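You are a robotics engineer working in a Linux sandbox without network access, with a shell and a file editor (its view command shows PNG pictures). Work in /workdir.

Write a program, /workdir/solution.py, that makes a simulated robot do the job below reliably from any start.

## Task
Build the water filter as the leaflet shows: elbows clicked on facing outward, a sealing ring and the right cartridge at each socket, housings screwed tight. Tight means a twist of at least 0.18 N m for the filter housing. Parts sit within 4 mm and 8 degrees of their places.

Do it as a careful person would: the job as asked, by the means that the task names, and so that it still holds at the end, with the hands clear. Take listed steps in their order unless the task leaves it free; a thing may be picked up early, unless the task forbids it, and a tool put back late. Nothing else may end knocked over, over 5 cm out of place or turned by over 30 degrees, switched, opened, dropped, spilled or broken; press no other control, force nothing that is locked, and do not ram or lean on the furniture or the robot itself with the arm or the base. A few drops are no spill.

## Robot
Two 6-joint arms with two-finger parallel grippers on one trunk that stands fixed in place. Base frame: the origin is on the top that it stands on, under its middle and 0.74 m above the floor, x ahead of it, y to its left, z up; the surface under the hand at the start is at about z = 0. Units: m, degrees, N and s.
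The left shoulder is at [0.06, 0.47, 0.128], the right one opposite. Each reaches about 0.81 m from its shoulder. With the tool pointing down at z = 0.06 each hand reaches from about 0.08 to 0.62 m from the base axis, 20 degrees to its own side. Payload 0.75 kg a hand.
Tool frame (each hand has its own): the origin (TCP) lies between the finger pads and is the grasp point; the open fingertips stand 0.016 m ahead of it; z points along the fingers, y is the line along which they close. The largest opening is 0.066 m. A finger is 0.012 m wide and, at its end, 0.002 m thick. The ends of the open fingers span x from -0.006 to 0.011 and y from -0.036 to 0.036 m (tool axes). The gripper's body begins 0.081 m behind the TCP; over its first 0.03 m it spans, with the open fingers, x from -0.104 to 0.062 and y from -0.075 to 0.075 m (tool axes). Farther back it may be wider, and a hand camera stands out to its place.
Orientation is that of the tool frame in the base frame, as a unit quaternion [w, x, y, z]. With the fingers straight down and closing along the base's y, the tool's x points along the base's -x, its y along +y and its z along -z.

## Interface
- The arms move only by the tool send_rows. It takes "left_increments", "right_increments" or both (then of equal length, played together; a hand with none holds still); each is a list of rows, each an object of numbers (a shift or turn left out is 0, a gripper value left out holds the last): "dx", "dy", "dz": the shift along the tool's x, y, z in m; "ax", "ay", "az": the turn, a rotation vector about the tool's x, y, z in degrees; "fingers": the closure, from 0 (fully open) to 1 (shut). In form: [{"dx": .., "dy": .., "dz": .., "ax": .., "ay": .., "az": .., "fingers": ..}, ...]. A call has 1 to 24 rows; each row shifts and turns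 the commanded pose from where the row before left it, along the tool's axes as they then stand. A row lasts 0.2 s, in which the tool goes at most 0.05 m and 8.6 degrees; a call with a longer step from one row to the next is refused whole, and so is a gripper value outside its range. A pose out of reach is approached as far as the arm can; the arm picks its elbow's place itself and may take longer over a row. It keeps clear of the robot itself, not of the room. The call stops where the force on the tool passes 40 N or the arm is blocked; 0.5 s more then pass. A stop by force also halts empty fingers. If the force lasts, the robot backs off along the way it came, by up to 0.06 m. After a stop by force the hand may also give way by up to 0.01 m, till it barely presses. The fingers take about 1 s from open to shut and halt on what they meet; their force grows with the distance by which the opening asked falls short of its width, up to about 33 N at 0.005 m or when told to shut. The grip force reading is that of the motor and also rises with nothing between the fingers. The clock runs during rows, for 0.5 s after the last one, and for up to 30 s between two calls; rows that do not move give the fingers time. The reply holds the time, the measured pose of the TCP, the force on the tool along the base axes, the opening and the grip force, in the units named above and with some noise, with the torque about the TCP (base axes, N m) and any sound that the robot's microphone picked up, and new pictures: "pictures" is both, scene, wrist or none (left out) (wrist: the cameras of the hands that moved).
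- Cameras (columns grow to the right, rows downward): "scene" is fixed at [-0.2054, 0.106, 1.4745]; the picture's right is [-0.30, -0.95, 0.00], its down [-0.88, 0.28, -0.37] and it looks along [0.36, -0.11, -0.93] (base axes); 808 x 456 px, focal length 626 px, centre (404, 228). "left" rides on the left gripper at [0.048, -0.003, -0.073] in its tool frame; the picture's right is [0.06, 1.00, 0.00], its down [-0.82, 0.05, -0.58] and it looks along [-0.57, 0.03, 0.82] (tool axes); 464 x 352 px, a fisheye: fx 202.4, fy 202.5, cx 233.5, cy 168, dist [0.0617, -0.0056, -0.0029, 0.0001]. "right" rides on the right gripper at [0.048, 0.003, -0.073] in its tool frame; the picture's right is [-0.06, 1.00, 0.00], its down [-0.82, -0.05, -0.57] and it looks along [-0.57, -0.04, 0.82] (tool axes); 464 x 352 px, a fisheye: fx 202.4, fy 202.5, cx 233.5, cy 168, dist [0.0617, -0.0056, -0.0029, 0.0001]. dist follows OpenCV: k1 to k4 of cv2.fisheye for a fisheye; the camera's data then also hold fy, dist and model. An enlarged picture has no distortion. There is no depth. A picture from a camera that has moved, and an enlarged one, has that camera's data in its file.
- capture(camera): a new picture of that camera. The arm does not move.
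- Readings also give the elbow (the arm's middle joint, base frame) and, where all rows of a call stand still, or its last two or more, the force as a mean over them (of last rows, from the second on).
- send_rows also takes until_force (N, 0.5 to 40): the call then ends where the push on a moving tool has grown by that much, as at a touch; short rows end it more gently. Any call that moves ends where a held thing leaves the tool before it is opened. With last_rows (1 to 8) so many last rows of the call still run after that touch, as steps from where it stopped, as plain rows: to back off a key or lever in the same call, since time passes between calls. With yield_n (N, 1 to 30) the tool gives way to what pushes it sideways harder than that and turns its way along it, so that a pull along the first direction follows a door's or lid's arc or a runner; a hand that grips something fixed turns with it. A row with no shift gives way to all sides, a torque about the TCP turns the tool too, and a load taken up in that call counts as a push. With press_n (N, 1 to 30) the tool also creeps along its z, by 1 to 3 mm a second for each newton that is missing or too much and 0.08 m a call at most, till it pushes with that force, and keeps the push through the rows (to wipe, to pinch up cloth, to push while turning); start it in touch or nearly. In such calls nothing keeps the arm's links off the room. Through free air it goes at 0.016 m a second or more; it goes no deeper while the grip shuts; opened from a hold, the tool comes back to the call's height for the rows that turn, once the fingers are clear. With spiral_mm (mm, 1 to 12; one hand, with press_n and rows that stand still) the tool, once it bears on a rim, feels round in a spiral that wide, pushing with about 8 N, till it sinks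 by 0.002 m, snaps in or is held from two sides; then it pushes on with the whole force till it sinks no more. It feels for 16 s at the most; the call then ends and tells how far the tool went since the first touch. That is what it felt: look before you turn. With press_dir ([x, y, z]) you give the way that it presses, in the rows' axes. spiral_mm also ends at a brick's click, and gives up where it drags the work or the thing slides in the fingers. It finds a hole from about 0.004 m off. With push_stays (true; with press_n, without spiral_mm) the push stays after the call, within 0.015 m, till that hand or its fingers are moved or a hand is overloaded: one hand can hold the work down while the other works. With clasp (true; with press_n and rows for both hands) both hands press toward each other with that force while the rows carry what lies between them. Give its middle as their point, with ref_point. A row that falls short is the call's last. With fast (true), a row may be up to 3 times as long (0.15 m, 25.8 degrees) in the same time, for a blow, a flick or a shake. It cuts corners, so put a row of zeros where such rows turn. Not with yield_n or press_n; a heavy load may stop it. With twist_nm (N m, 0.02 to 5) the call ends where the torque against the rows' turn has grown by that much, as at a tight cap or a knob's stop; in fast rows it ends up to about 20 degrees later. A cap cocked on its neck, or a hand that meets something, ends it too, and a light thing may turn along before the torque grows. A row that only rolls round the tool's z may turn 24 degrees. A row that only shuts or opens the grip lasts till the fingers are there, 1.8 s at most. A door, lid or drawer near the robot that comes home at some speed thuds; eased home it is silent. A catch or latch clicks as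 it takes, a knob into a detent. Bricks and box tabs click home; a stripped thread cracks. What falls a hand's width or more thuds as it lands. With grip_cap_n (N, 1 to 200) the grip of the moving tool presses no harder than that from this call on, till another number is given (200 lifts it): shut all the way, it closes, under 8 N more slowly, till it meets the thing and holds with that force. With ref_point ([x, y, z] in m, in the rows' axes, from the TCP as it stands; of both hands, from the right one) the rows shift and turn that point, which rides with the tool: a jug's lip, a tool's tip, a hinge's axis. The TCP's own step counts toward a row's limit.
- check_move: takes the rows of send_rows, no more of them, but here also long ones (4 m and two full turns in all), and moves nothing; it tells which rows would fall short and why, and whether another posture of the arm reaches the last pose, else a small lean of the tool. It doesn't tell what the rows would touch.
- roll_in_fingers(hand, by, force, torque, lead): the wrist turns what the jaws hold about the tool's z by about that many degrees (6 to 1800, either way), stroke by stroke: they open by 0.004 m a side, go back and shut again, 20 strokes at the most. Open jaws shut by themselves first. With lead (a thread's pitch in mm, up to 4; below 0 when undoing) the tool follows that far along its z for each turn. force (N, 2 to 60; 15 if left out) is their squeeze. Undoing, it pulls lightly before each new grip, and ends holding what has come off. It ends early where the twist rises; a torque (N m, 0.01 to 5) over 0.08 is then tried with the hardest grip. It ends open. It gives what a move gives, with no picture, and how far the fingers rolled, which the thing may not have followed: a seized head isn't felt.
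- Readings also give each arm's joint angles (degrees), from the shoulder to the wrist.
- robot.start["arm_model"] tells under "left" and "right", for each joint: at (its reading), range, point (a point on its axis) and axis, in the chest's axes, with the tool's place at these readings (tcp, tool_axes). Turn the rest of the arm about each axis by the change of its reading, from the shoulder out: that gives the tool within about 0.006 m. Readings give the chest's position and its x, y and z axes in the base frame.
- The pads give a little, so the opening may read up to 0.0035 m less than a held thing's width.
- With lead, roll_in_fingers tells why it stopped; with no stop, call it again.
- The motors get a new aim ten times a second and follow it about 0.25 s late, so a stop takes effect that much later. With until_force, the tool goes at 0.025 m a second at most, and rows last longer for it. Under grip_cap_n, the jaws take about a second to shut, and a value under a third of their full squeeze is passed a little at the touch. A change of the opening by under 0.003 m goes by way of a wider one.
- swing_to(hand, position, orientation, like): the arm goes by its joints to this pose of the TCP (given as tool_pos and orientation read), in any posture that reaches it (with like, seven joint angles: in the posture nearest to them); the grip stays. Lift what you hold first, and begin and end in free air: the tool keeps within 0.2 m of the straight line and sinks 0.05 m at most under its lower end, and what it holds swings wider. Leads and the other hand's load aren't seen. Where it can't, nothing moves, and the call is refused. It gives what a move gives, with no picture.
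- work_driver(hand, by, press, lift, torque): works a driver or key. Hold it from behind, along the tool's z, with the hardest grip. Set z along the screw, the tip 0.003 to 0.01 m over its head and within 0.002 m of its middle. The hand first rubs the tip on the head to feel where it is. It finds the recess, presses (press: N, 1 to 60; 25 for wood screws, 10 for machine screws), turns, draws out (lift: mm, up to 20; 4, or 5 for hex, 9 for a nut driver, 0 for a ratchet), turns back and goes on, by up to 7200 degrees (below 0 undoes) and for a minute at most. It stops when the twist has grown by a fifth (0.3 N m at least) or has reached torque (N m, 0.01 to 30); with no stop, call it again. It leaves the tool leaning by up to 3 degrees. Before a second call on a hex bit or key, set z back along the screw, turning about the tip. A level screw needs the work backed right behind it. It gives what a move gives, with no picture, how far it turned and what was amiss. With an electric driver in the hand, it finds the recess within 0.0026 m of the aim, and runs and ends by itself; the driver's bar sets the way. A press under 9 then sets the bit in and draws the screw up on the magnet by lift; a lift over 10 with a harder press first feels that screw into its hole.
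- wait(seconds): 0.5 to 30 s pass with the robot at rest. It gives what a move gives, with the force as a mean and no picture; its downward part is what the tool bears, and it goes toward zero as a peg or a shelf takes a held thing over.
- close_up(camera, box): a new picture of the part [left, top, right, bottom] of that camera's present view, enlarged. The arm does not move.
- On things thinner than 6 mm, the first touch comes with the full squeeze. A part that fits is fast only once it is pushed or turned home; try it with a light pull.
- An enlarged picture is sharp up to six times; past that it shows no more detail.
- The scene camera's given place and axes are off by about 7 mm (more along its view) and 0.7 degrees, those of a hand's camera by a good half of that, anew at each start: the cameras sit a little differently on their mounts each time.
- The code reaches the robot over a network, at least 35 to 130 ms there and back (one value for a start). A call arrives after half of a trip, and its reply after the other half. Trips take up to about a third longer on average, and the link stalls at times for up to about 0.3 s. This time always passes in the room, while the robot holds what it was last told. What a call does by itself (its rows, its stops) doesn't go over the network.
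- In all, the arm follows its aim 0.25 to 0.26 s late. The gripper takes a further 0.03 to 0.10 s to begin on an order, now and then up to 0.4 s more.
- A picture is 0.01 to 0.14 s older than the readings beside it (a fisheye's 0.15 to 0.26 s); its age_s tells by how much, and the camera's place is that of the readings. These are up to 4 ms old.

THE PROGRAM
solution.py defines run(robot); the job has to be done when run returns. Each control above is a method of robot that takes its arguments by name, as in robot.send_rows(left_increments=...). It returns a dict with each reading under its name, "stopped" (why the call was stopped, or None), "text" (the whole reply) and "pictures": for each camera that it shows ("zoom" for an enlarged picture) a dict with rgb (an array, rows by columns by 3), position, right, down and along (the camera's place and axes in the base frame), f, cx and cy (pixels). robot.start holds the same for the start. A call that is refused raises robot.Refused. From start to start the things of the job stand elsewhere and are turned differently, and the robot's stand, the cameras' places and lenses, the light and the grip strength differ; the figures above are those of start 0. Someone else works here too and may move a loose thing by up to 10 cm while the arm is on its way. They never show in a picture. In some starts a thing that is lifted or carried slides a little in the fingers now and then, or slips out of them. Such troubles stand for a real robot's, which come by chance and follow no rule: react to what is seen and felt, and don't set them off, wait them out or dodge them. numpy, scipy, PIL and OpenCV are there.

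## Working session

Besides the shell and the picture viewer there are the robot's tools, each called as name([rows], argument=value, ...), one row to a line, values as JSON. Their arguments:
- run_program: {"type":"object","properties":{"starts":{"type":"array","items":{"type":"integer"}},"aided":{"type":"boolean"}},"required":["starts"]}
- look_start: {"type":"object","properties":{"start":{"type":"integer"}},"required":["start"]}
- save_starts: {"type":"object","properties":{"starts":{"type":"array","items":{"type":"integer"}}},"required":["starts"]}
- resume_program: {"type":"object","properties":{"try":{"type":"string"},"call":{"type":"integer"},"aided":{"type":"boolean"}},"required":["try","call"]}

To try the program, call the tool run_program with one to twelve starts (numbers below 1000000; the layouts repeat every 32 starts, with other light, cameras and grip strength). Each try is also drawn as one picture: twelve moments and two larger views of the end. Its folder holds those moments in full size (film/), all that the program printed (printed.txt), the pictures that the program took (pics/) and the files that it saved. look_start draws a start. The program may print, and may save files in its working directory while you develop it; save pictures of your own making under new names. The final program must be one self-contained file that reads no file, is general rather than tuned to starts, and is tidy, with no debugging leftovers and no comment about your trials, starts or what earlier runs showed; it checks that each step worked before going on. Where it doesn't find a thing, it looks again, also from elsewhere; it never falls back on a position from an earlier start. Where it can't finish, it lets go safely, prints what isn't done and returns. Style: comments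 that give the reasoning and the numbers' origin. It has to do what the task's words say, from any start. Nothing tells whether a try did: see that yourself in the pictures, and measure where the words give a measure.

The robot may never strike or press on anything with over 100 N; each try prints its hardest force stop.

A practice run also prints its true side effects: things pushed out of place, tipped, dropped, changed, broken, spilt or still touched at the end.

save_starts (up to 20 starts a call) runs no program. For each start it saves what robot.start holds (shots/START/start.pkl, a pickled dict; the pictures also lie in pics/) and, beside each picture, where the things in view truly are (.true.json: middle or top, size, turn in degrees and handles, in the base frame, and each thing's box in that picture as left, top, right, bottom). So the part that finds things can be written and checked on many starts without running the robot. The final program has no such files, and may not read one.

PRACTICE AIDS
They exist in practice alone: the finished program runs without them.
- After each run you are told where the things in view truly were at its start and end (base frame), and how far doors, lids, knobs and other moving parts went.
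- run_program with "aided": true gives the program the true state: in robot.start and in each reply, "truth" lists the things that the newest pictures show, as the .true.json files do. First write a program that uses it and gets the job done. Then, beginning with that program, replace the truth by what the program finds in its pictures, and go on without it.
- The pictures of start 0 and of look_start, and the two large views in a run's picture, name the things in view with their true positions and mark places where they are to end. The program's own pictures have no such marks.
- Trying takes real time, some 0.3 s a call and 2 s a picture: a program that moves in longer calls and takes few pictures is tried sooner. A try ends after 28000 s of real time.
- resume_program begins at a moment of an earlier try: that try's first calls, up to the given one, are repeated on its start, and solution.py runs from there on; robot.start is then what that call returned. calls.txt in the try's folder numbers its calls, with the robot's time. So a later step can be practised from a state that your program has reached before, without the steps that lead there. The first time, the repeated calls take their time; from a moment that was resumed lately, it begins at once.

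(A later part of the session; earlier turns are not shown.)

View /workdir/tmp/a.png

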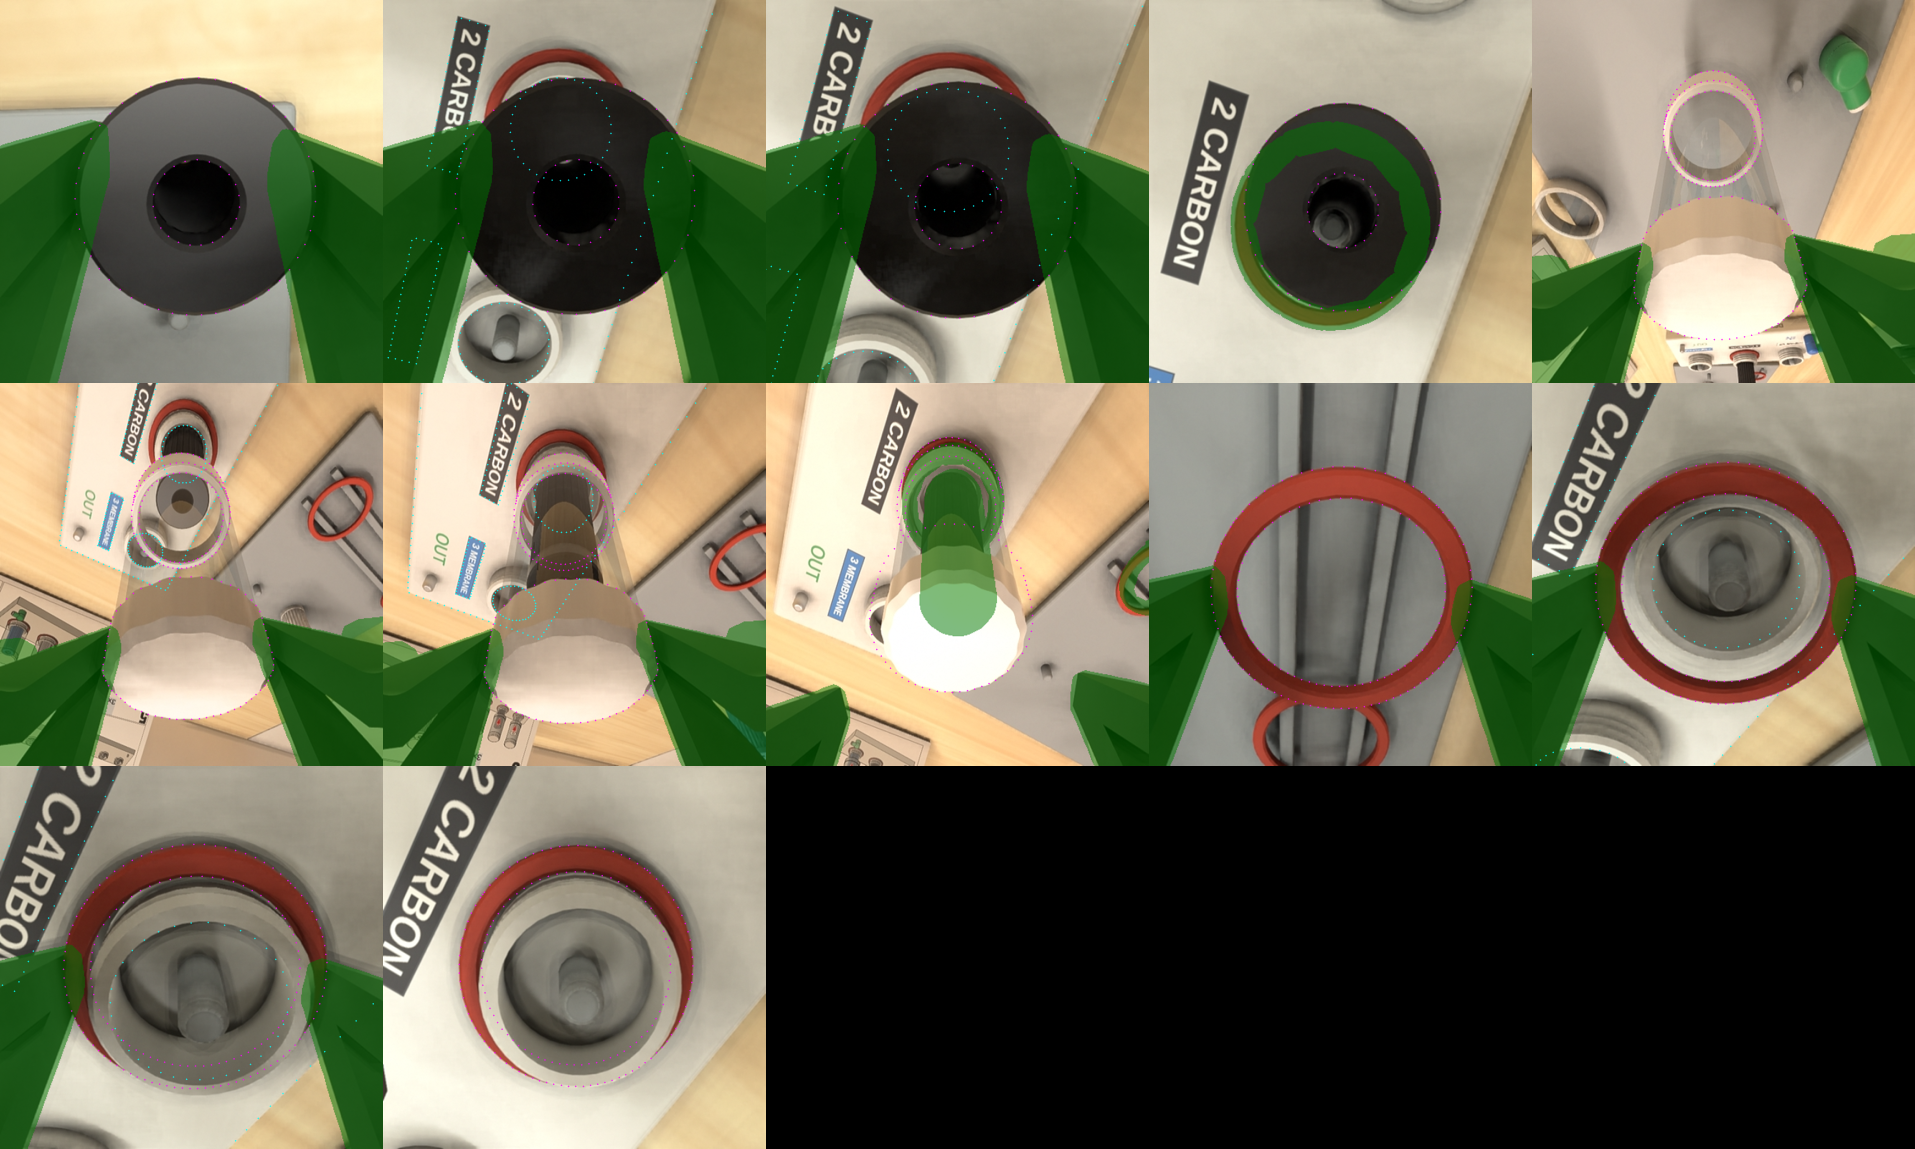

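```bash
cd /workdir; ls; ls src dev runs | head -120; wc -l src/*
```

```text
dev
pics
runs
shots
solution.py
src
start0
tmp
dev:
__pycache__
aid.py
basefit.py
cam0.py
fingerfit.py
geomfit.py
kin0.py
kinfit.py
kinfit2.py
load.py
m.py
mont.py
parts1.py
parts2.py
parts3.py
parts4.py
s.sh
stem.py
stic.py
stic2.py

runs:
002_start1
004_start24
005_start24
006_start21
007_start21
008_start15
008_start21
008_start3
009_start15
009_start21
010_start21
010_start3
011_start3
012_start21
012_start3
013_start3
014_start21
015_start3
016_start21

src:
00_head.py
10_geometry.py
20_vision.py
30_shapes.py
40_arm.py
50_room.py
60_find.py
70_bench.py
80_handle.py
    9 src/00_head.py
  107 src/10_geometry.py
  260 src/20_vision.py
  260 src/30_shapes.py
  333 src/40_arm.py
  151 src/50_room.py
   35 src/60_find.py
  138 src/70_bench.py
  120 src/80_handle.py
 1413 total
```

```bash
cd /workdir; cat src/00_head.py src/10_geometry.py src/20_vision.py
```

```text
"""Builds the drinking water filter."""

import copy
import itertools
import math

import cv2
import numpy as np
from scipy.spatial.transform import Rotation
# ---------------------------------------------------------------------------
# Geometry: poses are 4x4 matrices, angles are degrees, lengths are metres.
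# ---------------------------------------------------------------------------

X, Y, Z = np.eye(3)


def unit(v):
    v = np.asarray(v, float)
    return v / (np.linalg.norm(v, axis=-1, keepdims=True) + 1e-12)


def turn(axis, degrees):
    return Rotation.from_rotvec(np.radians(degrees) * unit(axis)).as_matrix()


def rx(degrees):
    c, s = math.cos(math.radians(degrees)), math.sin(math.radians(degrees))
    return np.array([[1, 0, 0], [0, c, -s], [0, s, c]])


def ry(degrees):
    c, s = math.cos(math.radians(degrees)), math.sin(math.radians(degrees))
    return np.array([[c, 0, s], [0, 1, 0], [-s, 0, c]])


def rz(degrees):
    c, s = math.cos(math.radians(degrees)), math.sin(math.radians(degrees))
    return np.array([[c, -s, 0], [s, c, 0], [0, 0, 1]])


def pose(position=(0, 0, 0), axes=None):
    T = np.eye(4)
    T[:3, 3] = position
    if axes is not None:
        T[:3, :3] = axes
    return T


def inv(T):
    return pose(-T[:3, :3].T @ T[:3, 3], T[:3, :3].T)


def apply(T, points):
    return np.asarray(points) @ T[:3, :3].T + T[:3, 3]


def shifted(T, by):
    return pose(T[:3, 3] + by, T[:3, :3])


def nudge(T, step):
    """T moved by a shift and a rotation vector (rad) given in its own axes."""
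    return T @ pose(step[:3], Rotation.from_rotvec(step[3:]).as_matrix())


def difference(A, B):
    """The step for which nudge(A, step) is B."""
    D = inv(A) @ B
    return np.r_[D[:3, 3], Rotation.from_matrix(D[:3, :3]).as_rotvec()]


def gap(A, B):
    """Distance and angle between two poses."""
    step = difference(A, B)
    return np.linalg.norm(step[:3]), math.degrees(np.linalg.norm(step[3:]))


def angle(a, b):
    return math.degrees(math.acos(np.clip(unit(a) @ unit(b), -1, 1)))


def heading(v):
    return math.degrees(math.atan2(v[1], v[0]))


def wrap(degrees):
    return (degrees + 180) % 360 - 180


def aligning(a, b):
    """The least rotation that takes direction a to direction b."""
    axis = np.cross(a, b)
    return turn(axis, angle(a, b)) if np.linalg.norm(axis) > 1e-9 else np.eye(3)


def frame(z, x_hint=X):
    """Axes with the given z, their x as near to the hint as may be."""
    z = unit(z)
    if abs(z @ unit(x_hint)) > 0.999:
        x_hint = np.roll(z, 1) * [1, -1, 1] + 0.1
    y = unit(np.cross(z, x_hint))
    return np.array([np.cross(y, z), y, z]).T


def circle(radius, z=0.0, centre=(0, 0), n=48):
    t = np.linspace(0, 2 * np.pi, n, endpoint=False)
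    return np.c_[centre[0] + radius * np.cos(t), centre[1] + radius * np.sin(t), np.full(n, z)]


def lathe(*profile, centre=(0, 0), n=48):
    """Corner points of a convex solid turned about z, from (radius, z) pairs."""
    return np.vstack([circle(r, z, centre, n) for r, z in profile])


def box(x, y, z):
    return np.array(list(itertools.product(x, y, z)), float)
# ---------------------------------------------------------------------------
# Pictures, and fitting the outline of a known shape to them.
# ---------------------------------------------------------------------------

# Edges are sought in the logarithm of red, green and blue, where a step keeps
# its size under any light and colour cast. Each kind of edge weighs the three
# steps from the shape's inside to its outside; ANY takes a step of any colour.
ANY = np.zeros(3)
DARK_INSIDE = np.array([0.33, 0.34, 0.33])
LIGHT_INSIDE = -DARK_INSIDE
BLUE_INSIDE = np.array([1.0, 0.0, -1.0])
GREEN_INSIDE = np.array([1.0, -1.3, 0.3])
RED_INSIDE = np.array([-1.0, 1.0, 0.0])
PALE_ON_WOOD = np.array([1.5, 0.0, -1.5])


class View:
    """A picture, its lens, and the camera's pose in the base frame."""

    def __init__(self, picture, camera_pose=None):
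        self.rgb = np.asarray(picture["rgb"])
        u, _, v = np.linalg.svd(np.array([picture[k] for k in ("right", "down", "along")], float).T)
        self.read_pose = pose(picture["position"], u @ v)
        self.pose = self.read_pose if camera_pose is None else camera_pose
        self.focal = np.array([picture["f"], picture.get("fy", picture["f"])], float)
        self.centre = np.array([picture["cx"], picture["cy"]], float) - 0.5
        self.fisheye = picture.get("dist")
        self.size = np.array(self.rgb.shape[1::-1])
        # The 12 keeps the grain of black areas from looking like edges.
        self.log = np.log(self.rgb.astype(np.float32) + 12)
        self.free = np.ones(self.rgb.shape[:2], bool)
        if self.fisheye is not None:
            # The fisheye's picture circle just touches the left and right borders.
            rows, cols = np.indices(self.free.shape)
            self.free = np.hypot(cols - self.size[0] / 2, rows - self.size[1] / 2) < 0.485 * self.size[0]
        self._blurred = {}

    @property
    def eye(self):
        return self.pose[:3, 3]

    def _bend(self, t):
        k, s = self.fisheye, t * t
        return 1 + s * (k[0] + s * (k[1] + s * (k[2] + s * k[3])))

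    def pixels(self, points):
        """Pixels of points given in the base frame."""
        v = (np.asarray(points) - self.eye) @ self.pose[:3, :3]
        if self.fisheye is None:
            return self.centre + self.focal * v[..., :2] / np.maximum(v[..., 2:], 1e-4)
        r = np.hypot(v[..., 0], v[..., 1]) + 1e-12
        t = np.minimum(np.arctan2(r, v[..., 2]), 1.6)
        return self.centre + self.focal * v[..., :2] * (t * self._bend(t) / r)[..., None]

    def rays(self, pixels):
        """Directions, in the base frame, in which these pixels look."""
        m = (np.asarray(pixels, float) - self.centre) / self.focal
        if self.fisheye is None:
            v = np.concatenate([m, np.ones_like(m[..., :1])], -1)
        else:
            t = bent = np.linalg.norm(m, axis=-1, keepdims=True) + 1e-12
            for _ in range(6):
                t = bent / self._bend(t)
            v = np.concatenate([m * np.sin(t) / bent, np.cos(t)], -1)
        return unit(v) @ self.pose[:3, :3].T

    def on_level(self, pixels, z):
        d = self.rays(pixels)
        return self.eye + d * (z - self.eye[2]) / np.minimum(d[..., 2:], -1e-3)

    def shows(self, pixels, margin=2):
        """Whether pixels lie in the picture and are not hidden."""
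        inside = np.all((pixels >= margin) & (pixels <= self.size - 1 - margin), -1)
        at = np.clip(np.rint(pixels), 0, self.size - 1).astype(int)
        return inside & self.free[at[..., 1], at[..., 0]]

    def blurred(self, sigma):
        if sigma not in self._blurred:
            self._blurred[sigma] = cv2.GaussianBlur(self.log, (0, 0), sigma)
        return self._blurred[sigma]

    def sample(self, image, pixels):
        at = np.asarray(pixels, np.float32)
        flat = at.reshape(-1, at.shape[-2], 2)
        out = cv2.remap(image, flat[..., 0], flat[..., 1], cv2.INTER_LINEAR, borderMode=cv2.BORDER_REPLICATE)
        return out.reshape(at.shape[:-1] + image.shape[2:])

    def cover(self, solids, grow=0):
        """Mask of the pixels that convex solids (corner points, base frame) cover."""
        mask = np.zeros(self.free.shape, np.uint8)
        for corners in solids:
            ahead = corners[(corners - self.eye) @ self.pose[:3, 2] > 0.002]
            if len(ahead) > 2:
                rim = self.pixels(along_loop(rim_of(ahead, self.eye, self.pose[:3, 2]), 0.003)[0])
                cv2.fillPoly(mask, [np.rint(np.clip(rim, -5000, 5000)).astype(np.int32)], 1)
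        if grow:
            mask = cv2.dilate(mask, cv2.getStructuringElement(cv2.MORPH_ELLIPSE, (2 * grow + 1,) * 2))
        return mask > 0

    def hide(self, solids, grow=3):
        self.free = self.free & ~self.cover(solids, grow)


def flattened(points, eye, forward):
    v = (points - eye) @ frame(forward)
    return (v[:, :2] / np.maximum(v[:, 2:], 1e-4) * 1000).astype(np.float32)


def rim_of(corners, eye, forward=None):
    """The corners on a convex solid's silhouette, anticlockwise as the eye sees them."""
    forward = corners.mean(0) - eye if forward is None else forward
    return corners[cv2.convexHull(flattened(corners, eye, forward), clockwise=True, returnPoints=False)[:, 0]]


def along_loop(loop, spacing):
    """Evenly spread points on a closed polygon, and its direction at each."""
    sides = np.roll(loop, -1, 0) - loop
    lengths = np.linalg.norm(sides, axis=1)
    ends = np.cumsum(lengths)
    n = max(8, int(ends[-1] / spacing))
    s = (np.arange(n) + 0.5) * ends[-1] / n
    k = np.searchsorted(ends, s)
    directions = unit(sides[k])
    return loop[k] + directions * (s - ends[k] + lengths[k])[:, None], directions


def covered(points, corners, eye, margin=0.0):
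    """Whether points appear within a convex solid's silhouette, by more than margin (rad)."""
    rim = rim_of(corners, eye) - eye
    normals = unit(np.cross(rim, np.roll(rim, -1, 0)))
    return np.all(unit(points - eye) @ normals.T < -margin, axis=1)


class Edges:
    """Points on a shape's edges, each with the edge's direction and kind.

    The directions run anticlockwise round the inside, as the camera sees it."""

    def __init__(self, eye):
        self.eye = eye
        self.parts = []

    def add(self, points, directions, kind, unless_behind=()):
        keep = np.ones(len(points), bool)
        for solid in unless_behind:
            keep &= ~covered(points, solid, self.eye, -0.002)
        self.parts.append((points[keep], directions[keep], np.tile(kind, (keep.sum(), 1))))

    def silhouette(self, corners, kind, spacing, unless_behind=(), where=None):
        points, directions = along_loop(rim_of(corners, self.eye), spacing)
        keep = slice(None) if where is None else where(points)
        self.add(points[keep], directions[keep], kind, unless_behind)

    def arrays(self):
        return [np.vstack(column) for column in zip(*self.parts)]


def strength(steps, kinds):
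    """How well colour steps (n, k, 3) agree with the kinds (n, 3) of edge expected."""
    signed = np.einsum("nkc,nc->nk", steps, kinds)
    tint = steps - steps.mean(-1, keepdims=True)
    plain = np.sqrt(steps.mean(-1) ** 2 + 2 * (tint ** 2).sum(-1))
    return np.where(kinds.any(1)[:, None], signed, plain)


def projected(view, shape, T):
    """A shape's edges in a view: pixels, outward normals, kinds, pixel shift per nudge of T."""
    points, directions, kinds = shape(apply(inv(T), view.eye)).arrays()
    world, axes = apply(T, points), T[:3, :3]
    pixels = view.pixels(world)
    by_shift = np.stack([(view.pixels(world + 1e-5 * axes[:, k]) - pixels) / 1e-5 for k in range(3)], -1)
    tangents = unit(np.einsum("nik,nk->ni", by_shift, directions))
    by_turn = np.cross(points[:, None, :], by_shift)
    return pixels, tangents[:, ::-1] * [-1, 1], kinds, np.concatenate([by_shift, by_turn], -1)


def spread(shift, degrees):
    """Covariance of a pose from its standard deviations (one number, or one for each axis)."""
    return np.diag(np.r_[np.broadcast_to(shift, 3), np.radians(np.broadcast_to(degrees, 3))] ** 2)


def spread_about(T, covariance, origin):
    """A covariance that is given about another frame, in the axes of T."""
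    A = inv(T) @ origin
    carry = np.kron(np.eye(2), A[:3, :3])
    carry[:3, 3:] = np.cross(A[:3, 3], A[:3, :3].T).T
    return carry @ covariance @ carry.T


def search(view, shape, T, covariance, tries=3000):
    """The pose within the covariance whose outline meets most edges, by narrowing random trials."""
    random = np.random.default_rng(0)
    for stage in range(4):
        pixels, normals, kinds, shift = projected(view, shape, T)
        near = np.all((pixels > -0.1 * view.size) & (pixels < 1.1 * view.size), 1)
        if near.sum() < 12:
            break
        pick = random.permutation(np.flatnonzero(near))[:160]
        steps = random.multivariate_normal(np.zeros(6), covariance, tries // (1 + stage))
        steps[0] = 0
        moved = np.einsum("nik,sk->nsi", shift[pick], steps)
        # The wider the trials are strewn, the wider an edge must reach to catch one.
        reach = int(np.clip(round(np.sqrt((moved ** 2).mean()) / 5), 1, 8))
        at, across, image = pixels[pick, None] + moved, 1.5 * reach * normals[pick, None], view.blurred(reach)
        step = strength(view.sample(image, at + across) - view.sample(image, at - across), kinds[pick])
        score = np.where(view.shows(at), np.clip(step / 0.25, -0.5, 1), 0.15).mean(0)
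        best = steps[np.argsort(-score)[:12]]
        T = nudge(T, best[0])
        covariance = 0.5 * np.cov(best.T) + 0.04 * covariance
    return T


class Fit:
    """A fitted pose; support is the share of the visible outline that lies on edges."""

    def __init__(self, T, information, support, count):
        self.pose, self.information, self.support, self.count = T, information, support, count


def edge_offsets(view, shape, T, reach, faint):
    """For each visible edge point: its shift per nudge, and the offsets and strengths of steps across it."""
    pixels, normals, kinds, shift = projected(view, shape, T)
    seen = view.shows(pixels) & view.shows(pixels + 2 * normals) & view.shows(pixels - 2 * normals)
    if not seen.any():
        return np.zeros((0, 6)), np.zeros(0), np.zeros(0, bool)
    pixels, normals, kinds, shift = pixels[seen], normals[seen], kinds[seen], shift[seen]
    offsets = np.arange(-reach - 1.5, reach + 1.6, 0.5)
    line = pixels[:, None] + offsets[:, None] * normals[:, None]
    sideways = normals[:, None, ::-1] * [-1, 1]
    profile = sum(view.sample(view.blurred(0.7), line + k * sideways) for k in (-1.5, 0, 1.5)) / 3
    power = strength(profile[:, 4:] - profile[:, :-4], kinds) * view.shows(line[:, 2:-2], 1)
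    left, mid, right = power[:, :-2], power[:, 1:-1], power[:, 2:]
    offsets = offsets[3:-3]
    # Strong edges count alike, so that the nearest wins unless it is much weaker.
    merit = np.where((mid >= left) & (mid > right), np.sqrt(np.clip(mid, 0, 0.4)), 0)
    k = np.argmax(merit * np.exp(-0.5 * (offsets / reach) ** 2), 1)
    n = np.arange(len(k))
    left, mid, right = left[n, k], mid[n, k], right[n, k]
    fine = 0.25 * (left - right) / np.minimum(left - 2 * mid + right, -1e-6)
    found = (merit[n, k] > 0) & (mid > faint)
    return np.einsum("ni,nik->nk", normals, shift), offsets[k] + np.clip(fine, -0.25, 0.25), found


def fit(views, shape, T, covariance, expected=None, reaches=(8, 5, 3, 2, 2), faint=0.04):
    """Pulls a shape's outline onto the nearest edges; the covariance ties it to the expected pose."""
    expected = T if expected is None else expected
    prior = np.linalg.inv(covariance)
    for reach in reaches:
        slopes, offsets, found = map(np.concatenate, zip(*[edge_offsets(v, shape, T, reach, faint) for v in views]))
        home, step = difference(T, expected), np.zeros(6)
        for width in (reach, 0.7 * reach, 0.5 * reach):
            weights = found / (1 + ((offsets - slopes @ step) / (0.5 * width)) ** 2) ** 2
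            # Neighbouring points err together, so each counts as if it were 1.5 pixels off.
            information = (slopes.T * weights) @ slopes / 1.5 ** 2
            step = np.linalg.solve(information + prior, (slopes.T * weights) @ offsets / 1.5 ** 2 + prior @ home)
        T = nudge(T, step)
    # The shapes leave out flutes and pleats of some 0.4 mm, which show from close by.
    allowed = np.maximum(0.6 * reaches[-1], 0.0004 * np.linalg.norm(slopes[:, :3], axis=1))
    agrees = found & (np.abs(offsets - slopes @ step) < allowed)
    return Fit(T, information, agrees.sum() / max(len(agrees), 1), int(agrees.sum()))
```

```bash
cd /workdir; cat src/30_shapes.py
```

```text
# ---------------------------------------------------------------------------
# Shapes. Sizes were measured in enlarged pictures of the parts and the hand.
# A part's own frame has its origin in the middle of its foot, and z up.
# ---------------------------------------------------------------------------

# The base: x runs from IN to OUT, and the labels lie on the -y side.
SLAB = np.array([0.27, 0.13, 0.028])
SOCKETS = [np.array([x, 0.0204]) for x in (-0.087, 0.0, 0.087)]
SOCKET_TOP, SOCKET_RADIUS, SOCKET_BORE = 0.047, 0.023, 0.018
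STEMS = [np.array([x, -0.0462]) for x in (-0.109, 0.109)]
STEM_TOP, STEM_RADIUS = 0.043, 0.0043
LABEL_Y, LABEL_HALF = -0.0203, (0.0283, 0.0061)

BOARD = np.array([0.25, 0.25, 0.012])
# The ribbed board carries the rings this high, and a board's pegs stand about as tall.
RIB_TOP, PEG_TOP = 0.020, 0.028

# The leaflet leans back from its lower edge, which is its frame's x axis.
LEAFLET_HALF_WIDTH, LEAFLET_TOP = 0.21, np.array([0.0, 0.146, 0.265])

OPEN = 0.066
# The middle of the fingers' gripping faces lies this far along the tool's x, their tips along its z.
PAD_X, TIP = 0.003, 0.0165


def rounded_slab(size, r=0.002):
    x, y, z = size / [2, 2, 1]
    cuts = ((0, r, r), (r, 0, r), (r, r, 0), (0.3 * r, r, 0.3 * r), (r, 0.3 * r, 0.3 * r))
    return np.vstack([box((a - x, x - a), (b - y, y - b), (c, z - c)) for a, b, c in cuts])


SOCKET_SOLIDS = [lathe((SOCKET_RADIUS, SLAB[2]), (SOCKET_RADIUS, SOCKET_TOP), centre=c, n=16) for c in SOCKETS]


def base_outline(eye):
    edges = Edges(eye)
    for centre in SOCKETS:
        edges.silhouette(circle(SOCKET_BORE, SOCKET_TOP, centre), DARK_INSIDE, 0.003)
        x, (half_x, half_y) = centre[0], LABEL_HALF
        label = box((x - half_x, x + half_x), (LABEL_Y - half_y, LABEL_Y + half_y), (SLAB[2],))
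        edges.silhouette(label, DARK_INSIDE, 0.003 if x >= 0 else 0.005, SOCKET_SOLIDS)
    edges.silhouette(rounded_slab(SLAB), PALE_ON_WOOD, 0.006, SOCKET_SOLIDS)
    return edges


def board_outline(eye):
    edges = Edges(eye)
    edges.silhouette(rounded_slab(BOARD), PALE_ON_WOOD, 0.008)
    return edges


LEAFLET_SHEET = np.array([[x, 0, 0] + k * LEAFLET_TOP for x in (-LEAFLET_HALF_WIDTH, LEAFLET_HALF_WIDTH)
                          for k in (0, 1)])


def leaflet_outline(eye):
    edges = Edges(eye)
    edges.silhouette(LEAFLET_SHEET, PALE_ON_WOOD, 0.008)
    return edges


def finger(width, side):
    """The tapering front part of a finger, in the tool frame."""
    y = side * (width / 2 + np.array([0.0, 0.0013, 0.0032, 0.0227]))
    return np.vstack([box((-0.0009, 0.0084), y[:2], (TIP,)), box((-0.0162, 0.0194), y[2:], (-0.035,))])


def finger_root(width, side):
    y = side * (width / 2 + np.array([0.002, 0.029]))
    return box((-0.026, 0.028), y, (-0.033, -0.07))


def fingers_outline(width):
    def outline(eye):
        edges = Edges(eye)
        for side in (1, -1):
            edges.silhouette(finger(width, side), DARK_INSIDE, 0.001, where=lambda p: p[:, 2] > -0.018)
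        return edges
    return outline


def gripper_solids(width):
    """What a hand's camera sees of that hand."""
    rail = box((-0.04, 0.02), (-0.076, 0.076), (-0.07, -0.1))
    return [part(width, side) for part in (finger, finger_root) for side in (1, -1)] + [rail]


def leaning(azimuth, lean, roll=0.0):
    """Tool axes that lean from straight down toward the azimuth, and are then rolled.

    Without roll the fingers close level, and the camera is on the side away from the azimuth."""
    return rz(azimuth) @ ry(-lean) @ np.diag([-1.0, 1, -1]) @ rz(roll)


def grip(point, azimuth, lean, reach):
    """The tool's pose in a part's frame, with the fingertips reaching that far past the point."""
    axes = leaning(azimuth, lean)
    return pose(point - axes @ [PAD_X, 0, TIP - reach], axes)


SPINS = np.array([pose(axes=rz(degrees)) for degrees in range(0, 360, 15)])


class Part:
    """A thing to be fitted. pose is None until it has been found."""

    kind = ""
    radius = height = 0.0
    opening = OPEN
    # The turns that leave it looking the same: about its axis, and end over end.
    spins, is_reversible = SPINS, False

    def __init__(self, name, colour):
        self.name, self.colour = name, colour
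        self.pose = None
        self.fitted = False

    @property
    def middle(self):
        return apply(self.pose, [0, 0, self.height / 2])

    @property
    def tilt(self):
        return angle(self.pose[:3, 2], Z)

    def likenesses(self, T):
        """The poses that look the same as T."""
        ends = [T, T @ pose((0, 0, self.height), rx(180))] if self.is_reversible else [T]
        return np.vstack([end @ self.spins for end in ends])

    def solids(self):
        """Convex pieces that hide what is behind them."""
        return [lathe((self.radius, 0), (self.radius, self.height))]

    def cylinders(self):
        """(pose of the middle, radius, half length) of the pieces to keep clear of."""
        return [(pose((0, 0, self.height / 2)), self.radius, self.height / 2)]

    def skin(self):
        """Points on the surface, to test it against other things."""
        return np.vstack([apply(T, circle(r, z, n=10)) for T, r, half in self.cylinders()
                          for z in np.linspace(-half, half, 2 + int(half / 0.012))])

    def width_along(self, direction):
        return np.ptp(np.vstack(self.solids()) @ direction)


class Elbow(Part):
    """Its spout points along x."""

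    kind = "elbow"
    radius, height, opening = 0.0095, 0.0315, 0.05
    spins = SPINS[:1]
    SPOUT = pose((0, 0, 0.0225), ry(90))
    SPOUT_RADIUS, SPOUT_BORE, SPOUT_END, COLLET_RADIUS, COLLET_END = 0.0072, 0.0034, 0.0213, 0.0063, 0.0242
    BODY = lathe((0.0088, 0), (radius, 0.001), (radius, 0.027), (0.0091, 0.0287), (0.0082, 0.0302), (0.0067, 0.0312),
                 (0.005, height))
    ARM = apply(SPOUT, lathe((SPOUT_RADIUS, 0), (SPOUT_RADIUS, SPOUT_END - 0.0007), (0.0065, SPOUT_END)))
    COLLET = apply(SPOUT, lathe((COLLET_RADIUS, SPOUT_END), (COLLET_RADIUS, COLLET_END)))

    def solids(self):
        return [self.BODY, self.ARM, self.COLLET]

    def cylinders(self):
        half = self.COLLET_END / 2
        return super().cylinders() + [(self.SPOUT @ pose((0, 0, half)), self.SPOUT_RADIUS, half)]

    def grips(self):
        """Across the body, askew by no more than the fingers clear the spout; or from spout to back."""
        leans = range(-180, 180, 10)
        middle = self.SPOUT[:3, 3] + X * (self.COLLET_END - self.radius) / 2
        return ([grip((0, 0, 0.021), side + askew, lean, 0.007)
                 for side in (0, 180) for askew in (-12, 0, 12) for lean in leans]
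                + [grip(middle, side, lean, 0.006) for side in (90, -90) for lean in leans])

    def outline(self, eye):
        edges = Edges(eye)
        kind = BLUE_INSIDE if self.colour == "blue" else GREEN_INSIDE
        towards = unit(eye - self.SPOUT[:3, 3])
        collet_in_front = [self.COLLET] if towards[0] > 0.2 else []
        edges.silhouette(self.BODY, kind, 0.001, [self.ARM] + collet_in_front)
        edges.silhouette(self.ARM, kind, 0.001, [self.BODY] + collet_in_front)
        edges.silhouette(self.COLLET, ANY, 0.001, [] if collet_in_front else [self.BODY, self.ARM])
        if towards[0] > 0.4:
            edges.silhouette(apply(self.SPOUT, circle(self.SPOUT_BORE, self.COLLET_END)), DARK_INSIDE, 0.001)
        if towards[2] < -0.5:
            edges.silhouette(circle(STEM_RADIUS), DARK_INSIDE, 0.001)
        return edges


class Ring(Part):
    kind = "ring"
    radius, height, is_reversible = 0.0285, 0.005, True
    BORE, BEVEL = 0.0235, 0.001
    OUTSIDE = lathe((radius - BEVEL, 0), (radius, BEVEL), (radius, height - BEVEL), (radius - BEVEL, height))
    INSIDE = circle(BORE + BEVEL), circle(BORE, BEVEL), circle(BORE, height - BEVEL), circle(BORE + BEVEL, height)

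    def solids(self):
        outer, inner = circle(self.radius, n=24), circle(self.BORE, n=24)
        pieces = [np.vstack([outer[[k - 2, k - 1, k]], inner[[k - 2, k]]]) for k in range(0, 24, 2)]
        return [np.vstack([piece, piece + self.height * Z]) for piece in pieces]

    def grips(self):
        return [grip((0, 0, self.height / 2), 0, lean, 0.005) for lean in range(-30, 41, 10)]

    def outline(self, eye):
        edges = Edges(eye)
        edges.silhouette(self.OUTSIDE, RED_INSIDE, 0.002)
        # The hole is what shows through all of the inner edges.
        for edge in self.INSIDE:
            others = [other for other in self.INSIDE if other is not edge]
            edges.silhouette(edge, -RED_INSIDE, 0.002, where=lambda p: np.all([covered(p, o, eye) for o in others], 0))
        return edges


class Cartridge(Part):
    kind = "cartridge"
    radius, height, opening, is_reversible = 0.0157, 0.105, 0.055, True
    BORE = 0.0057

    def grips(self):
        return [grip((0, 0, self.height - 0.018), 0, lean, 0.011) for lean in range(-90, 91, 10)]

    def outline(self, eye):
        edges = Edges(eye)
        kind = {"blue": BLUE_INSIDE, "black": DARK_INSIDE, "white": ANY}[self.colour]
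        edges.silhouette(self.solids()[0], kind, 0.002)
        for z, outward in ((0, -1), (self.height, 1)):
            if outward * (eye[2] - z) > 0.02:
                edges.silhouette(circle(self.BORE, z, n=24), DARK_INSIDE, 0.0015)
        return edges


class Housing(Part):
    """A clear tube between an open collar at the foot and a closed cap on top."""

    kind = "housing"
    radius, height = 0.0278, 0.125
    BORE, COLLAR_TOP, CAP_FOOT, CAP_RADIUS = 0.0237, 0.0145, 0.1065, 0.0274
    COLLAR = lathe((radius, 0), (radius, COLLAR_TOP))
    CAP = lathe((CAP_RADIUS, CAP_FOOT), (CAP_RADIUS, height - 0.003), (CAP_RADIUS - 0.003, height))

    def solids(self):
        return [self.COLLAR, self.CAP]

    def grips(self):
        return [grip((0, 0, 0.11), 0, lean, 0.012) for lean in range(-90, 91, 10)]

    def outline(self, eye):
        edges = Edges(eye)
        cap_is_nearer = eye[2] > self.height / 2
        edges.silhouette(self.CAP, ANY, 0.003, [] if cap_is_nearer else [self.COLLAR])
        edges.silhouette(self.COLLAR, ANY, 0.003, [self.CAP] if cap_is_nearer else [])
        if eye[2] > self.COLLAR_TOP + 0.01:
            edges.silhouette(circle(self.BORE, self.COLLAR_TOP), ANY, 0.003, [self.CAP])
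            edges.silhouette(circle(self.radius, self.COLLAR_TOP), ANY, 0.003, [self.CAP],
                             where=lambda p: unit(p[:, :2]) @ unit(eye[:2]) > 0.5)
        elif eye[2] < -0.01:
            edges.silhouette(circle(self.BORE, 0), ANY, 0.003)
        return edges
```

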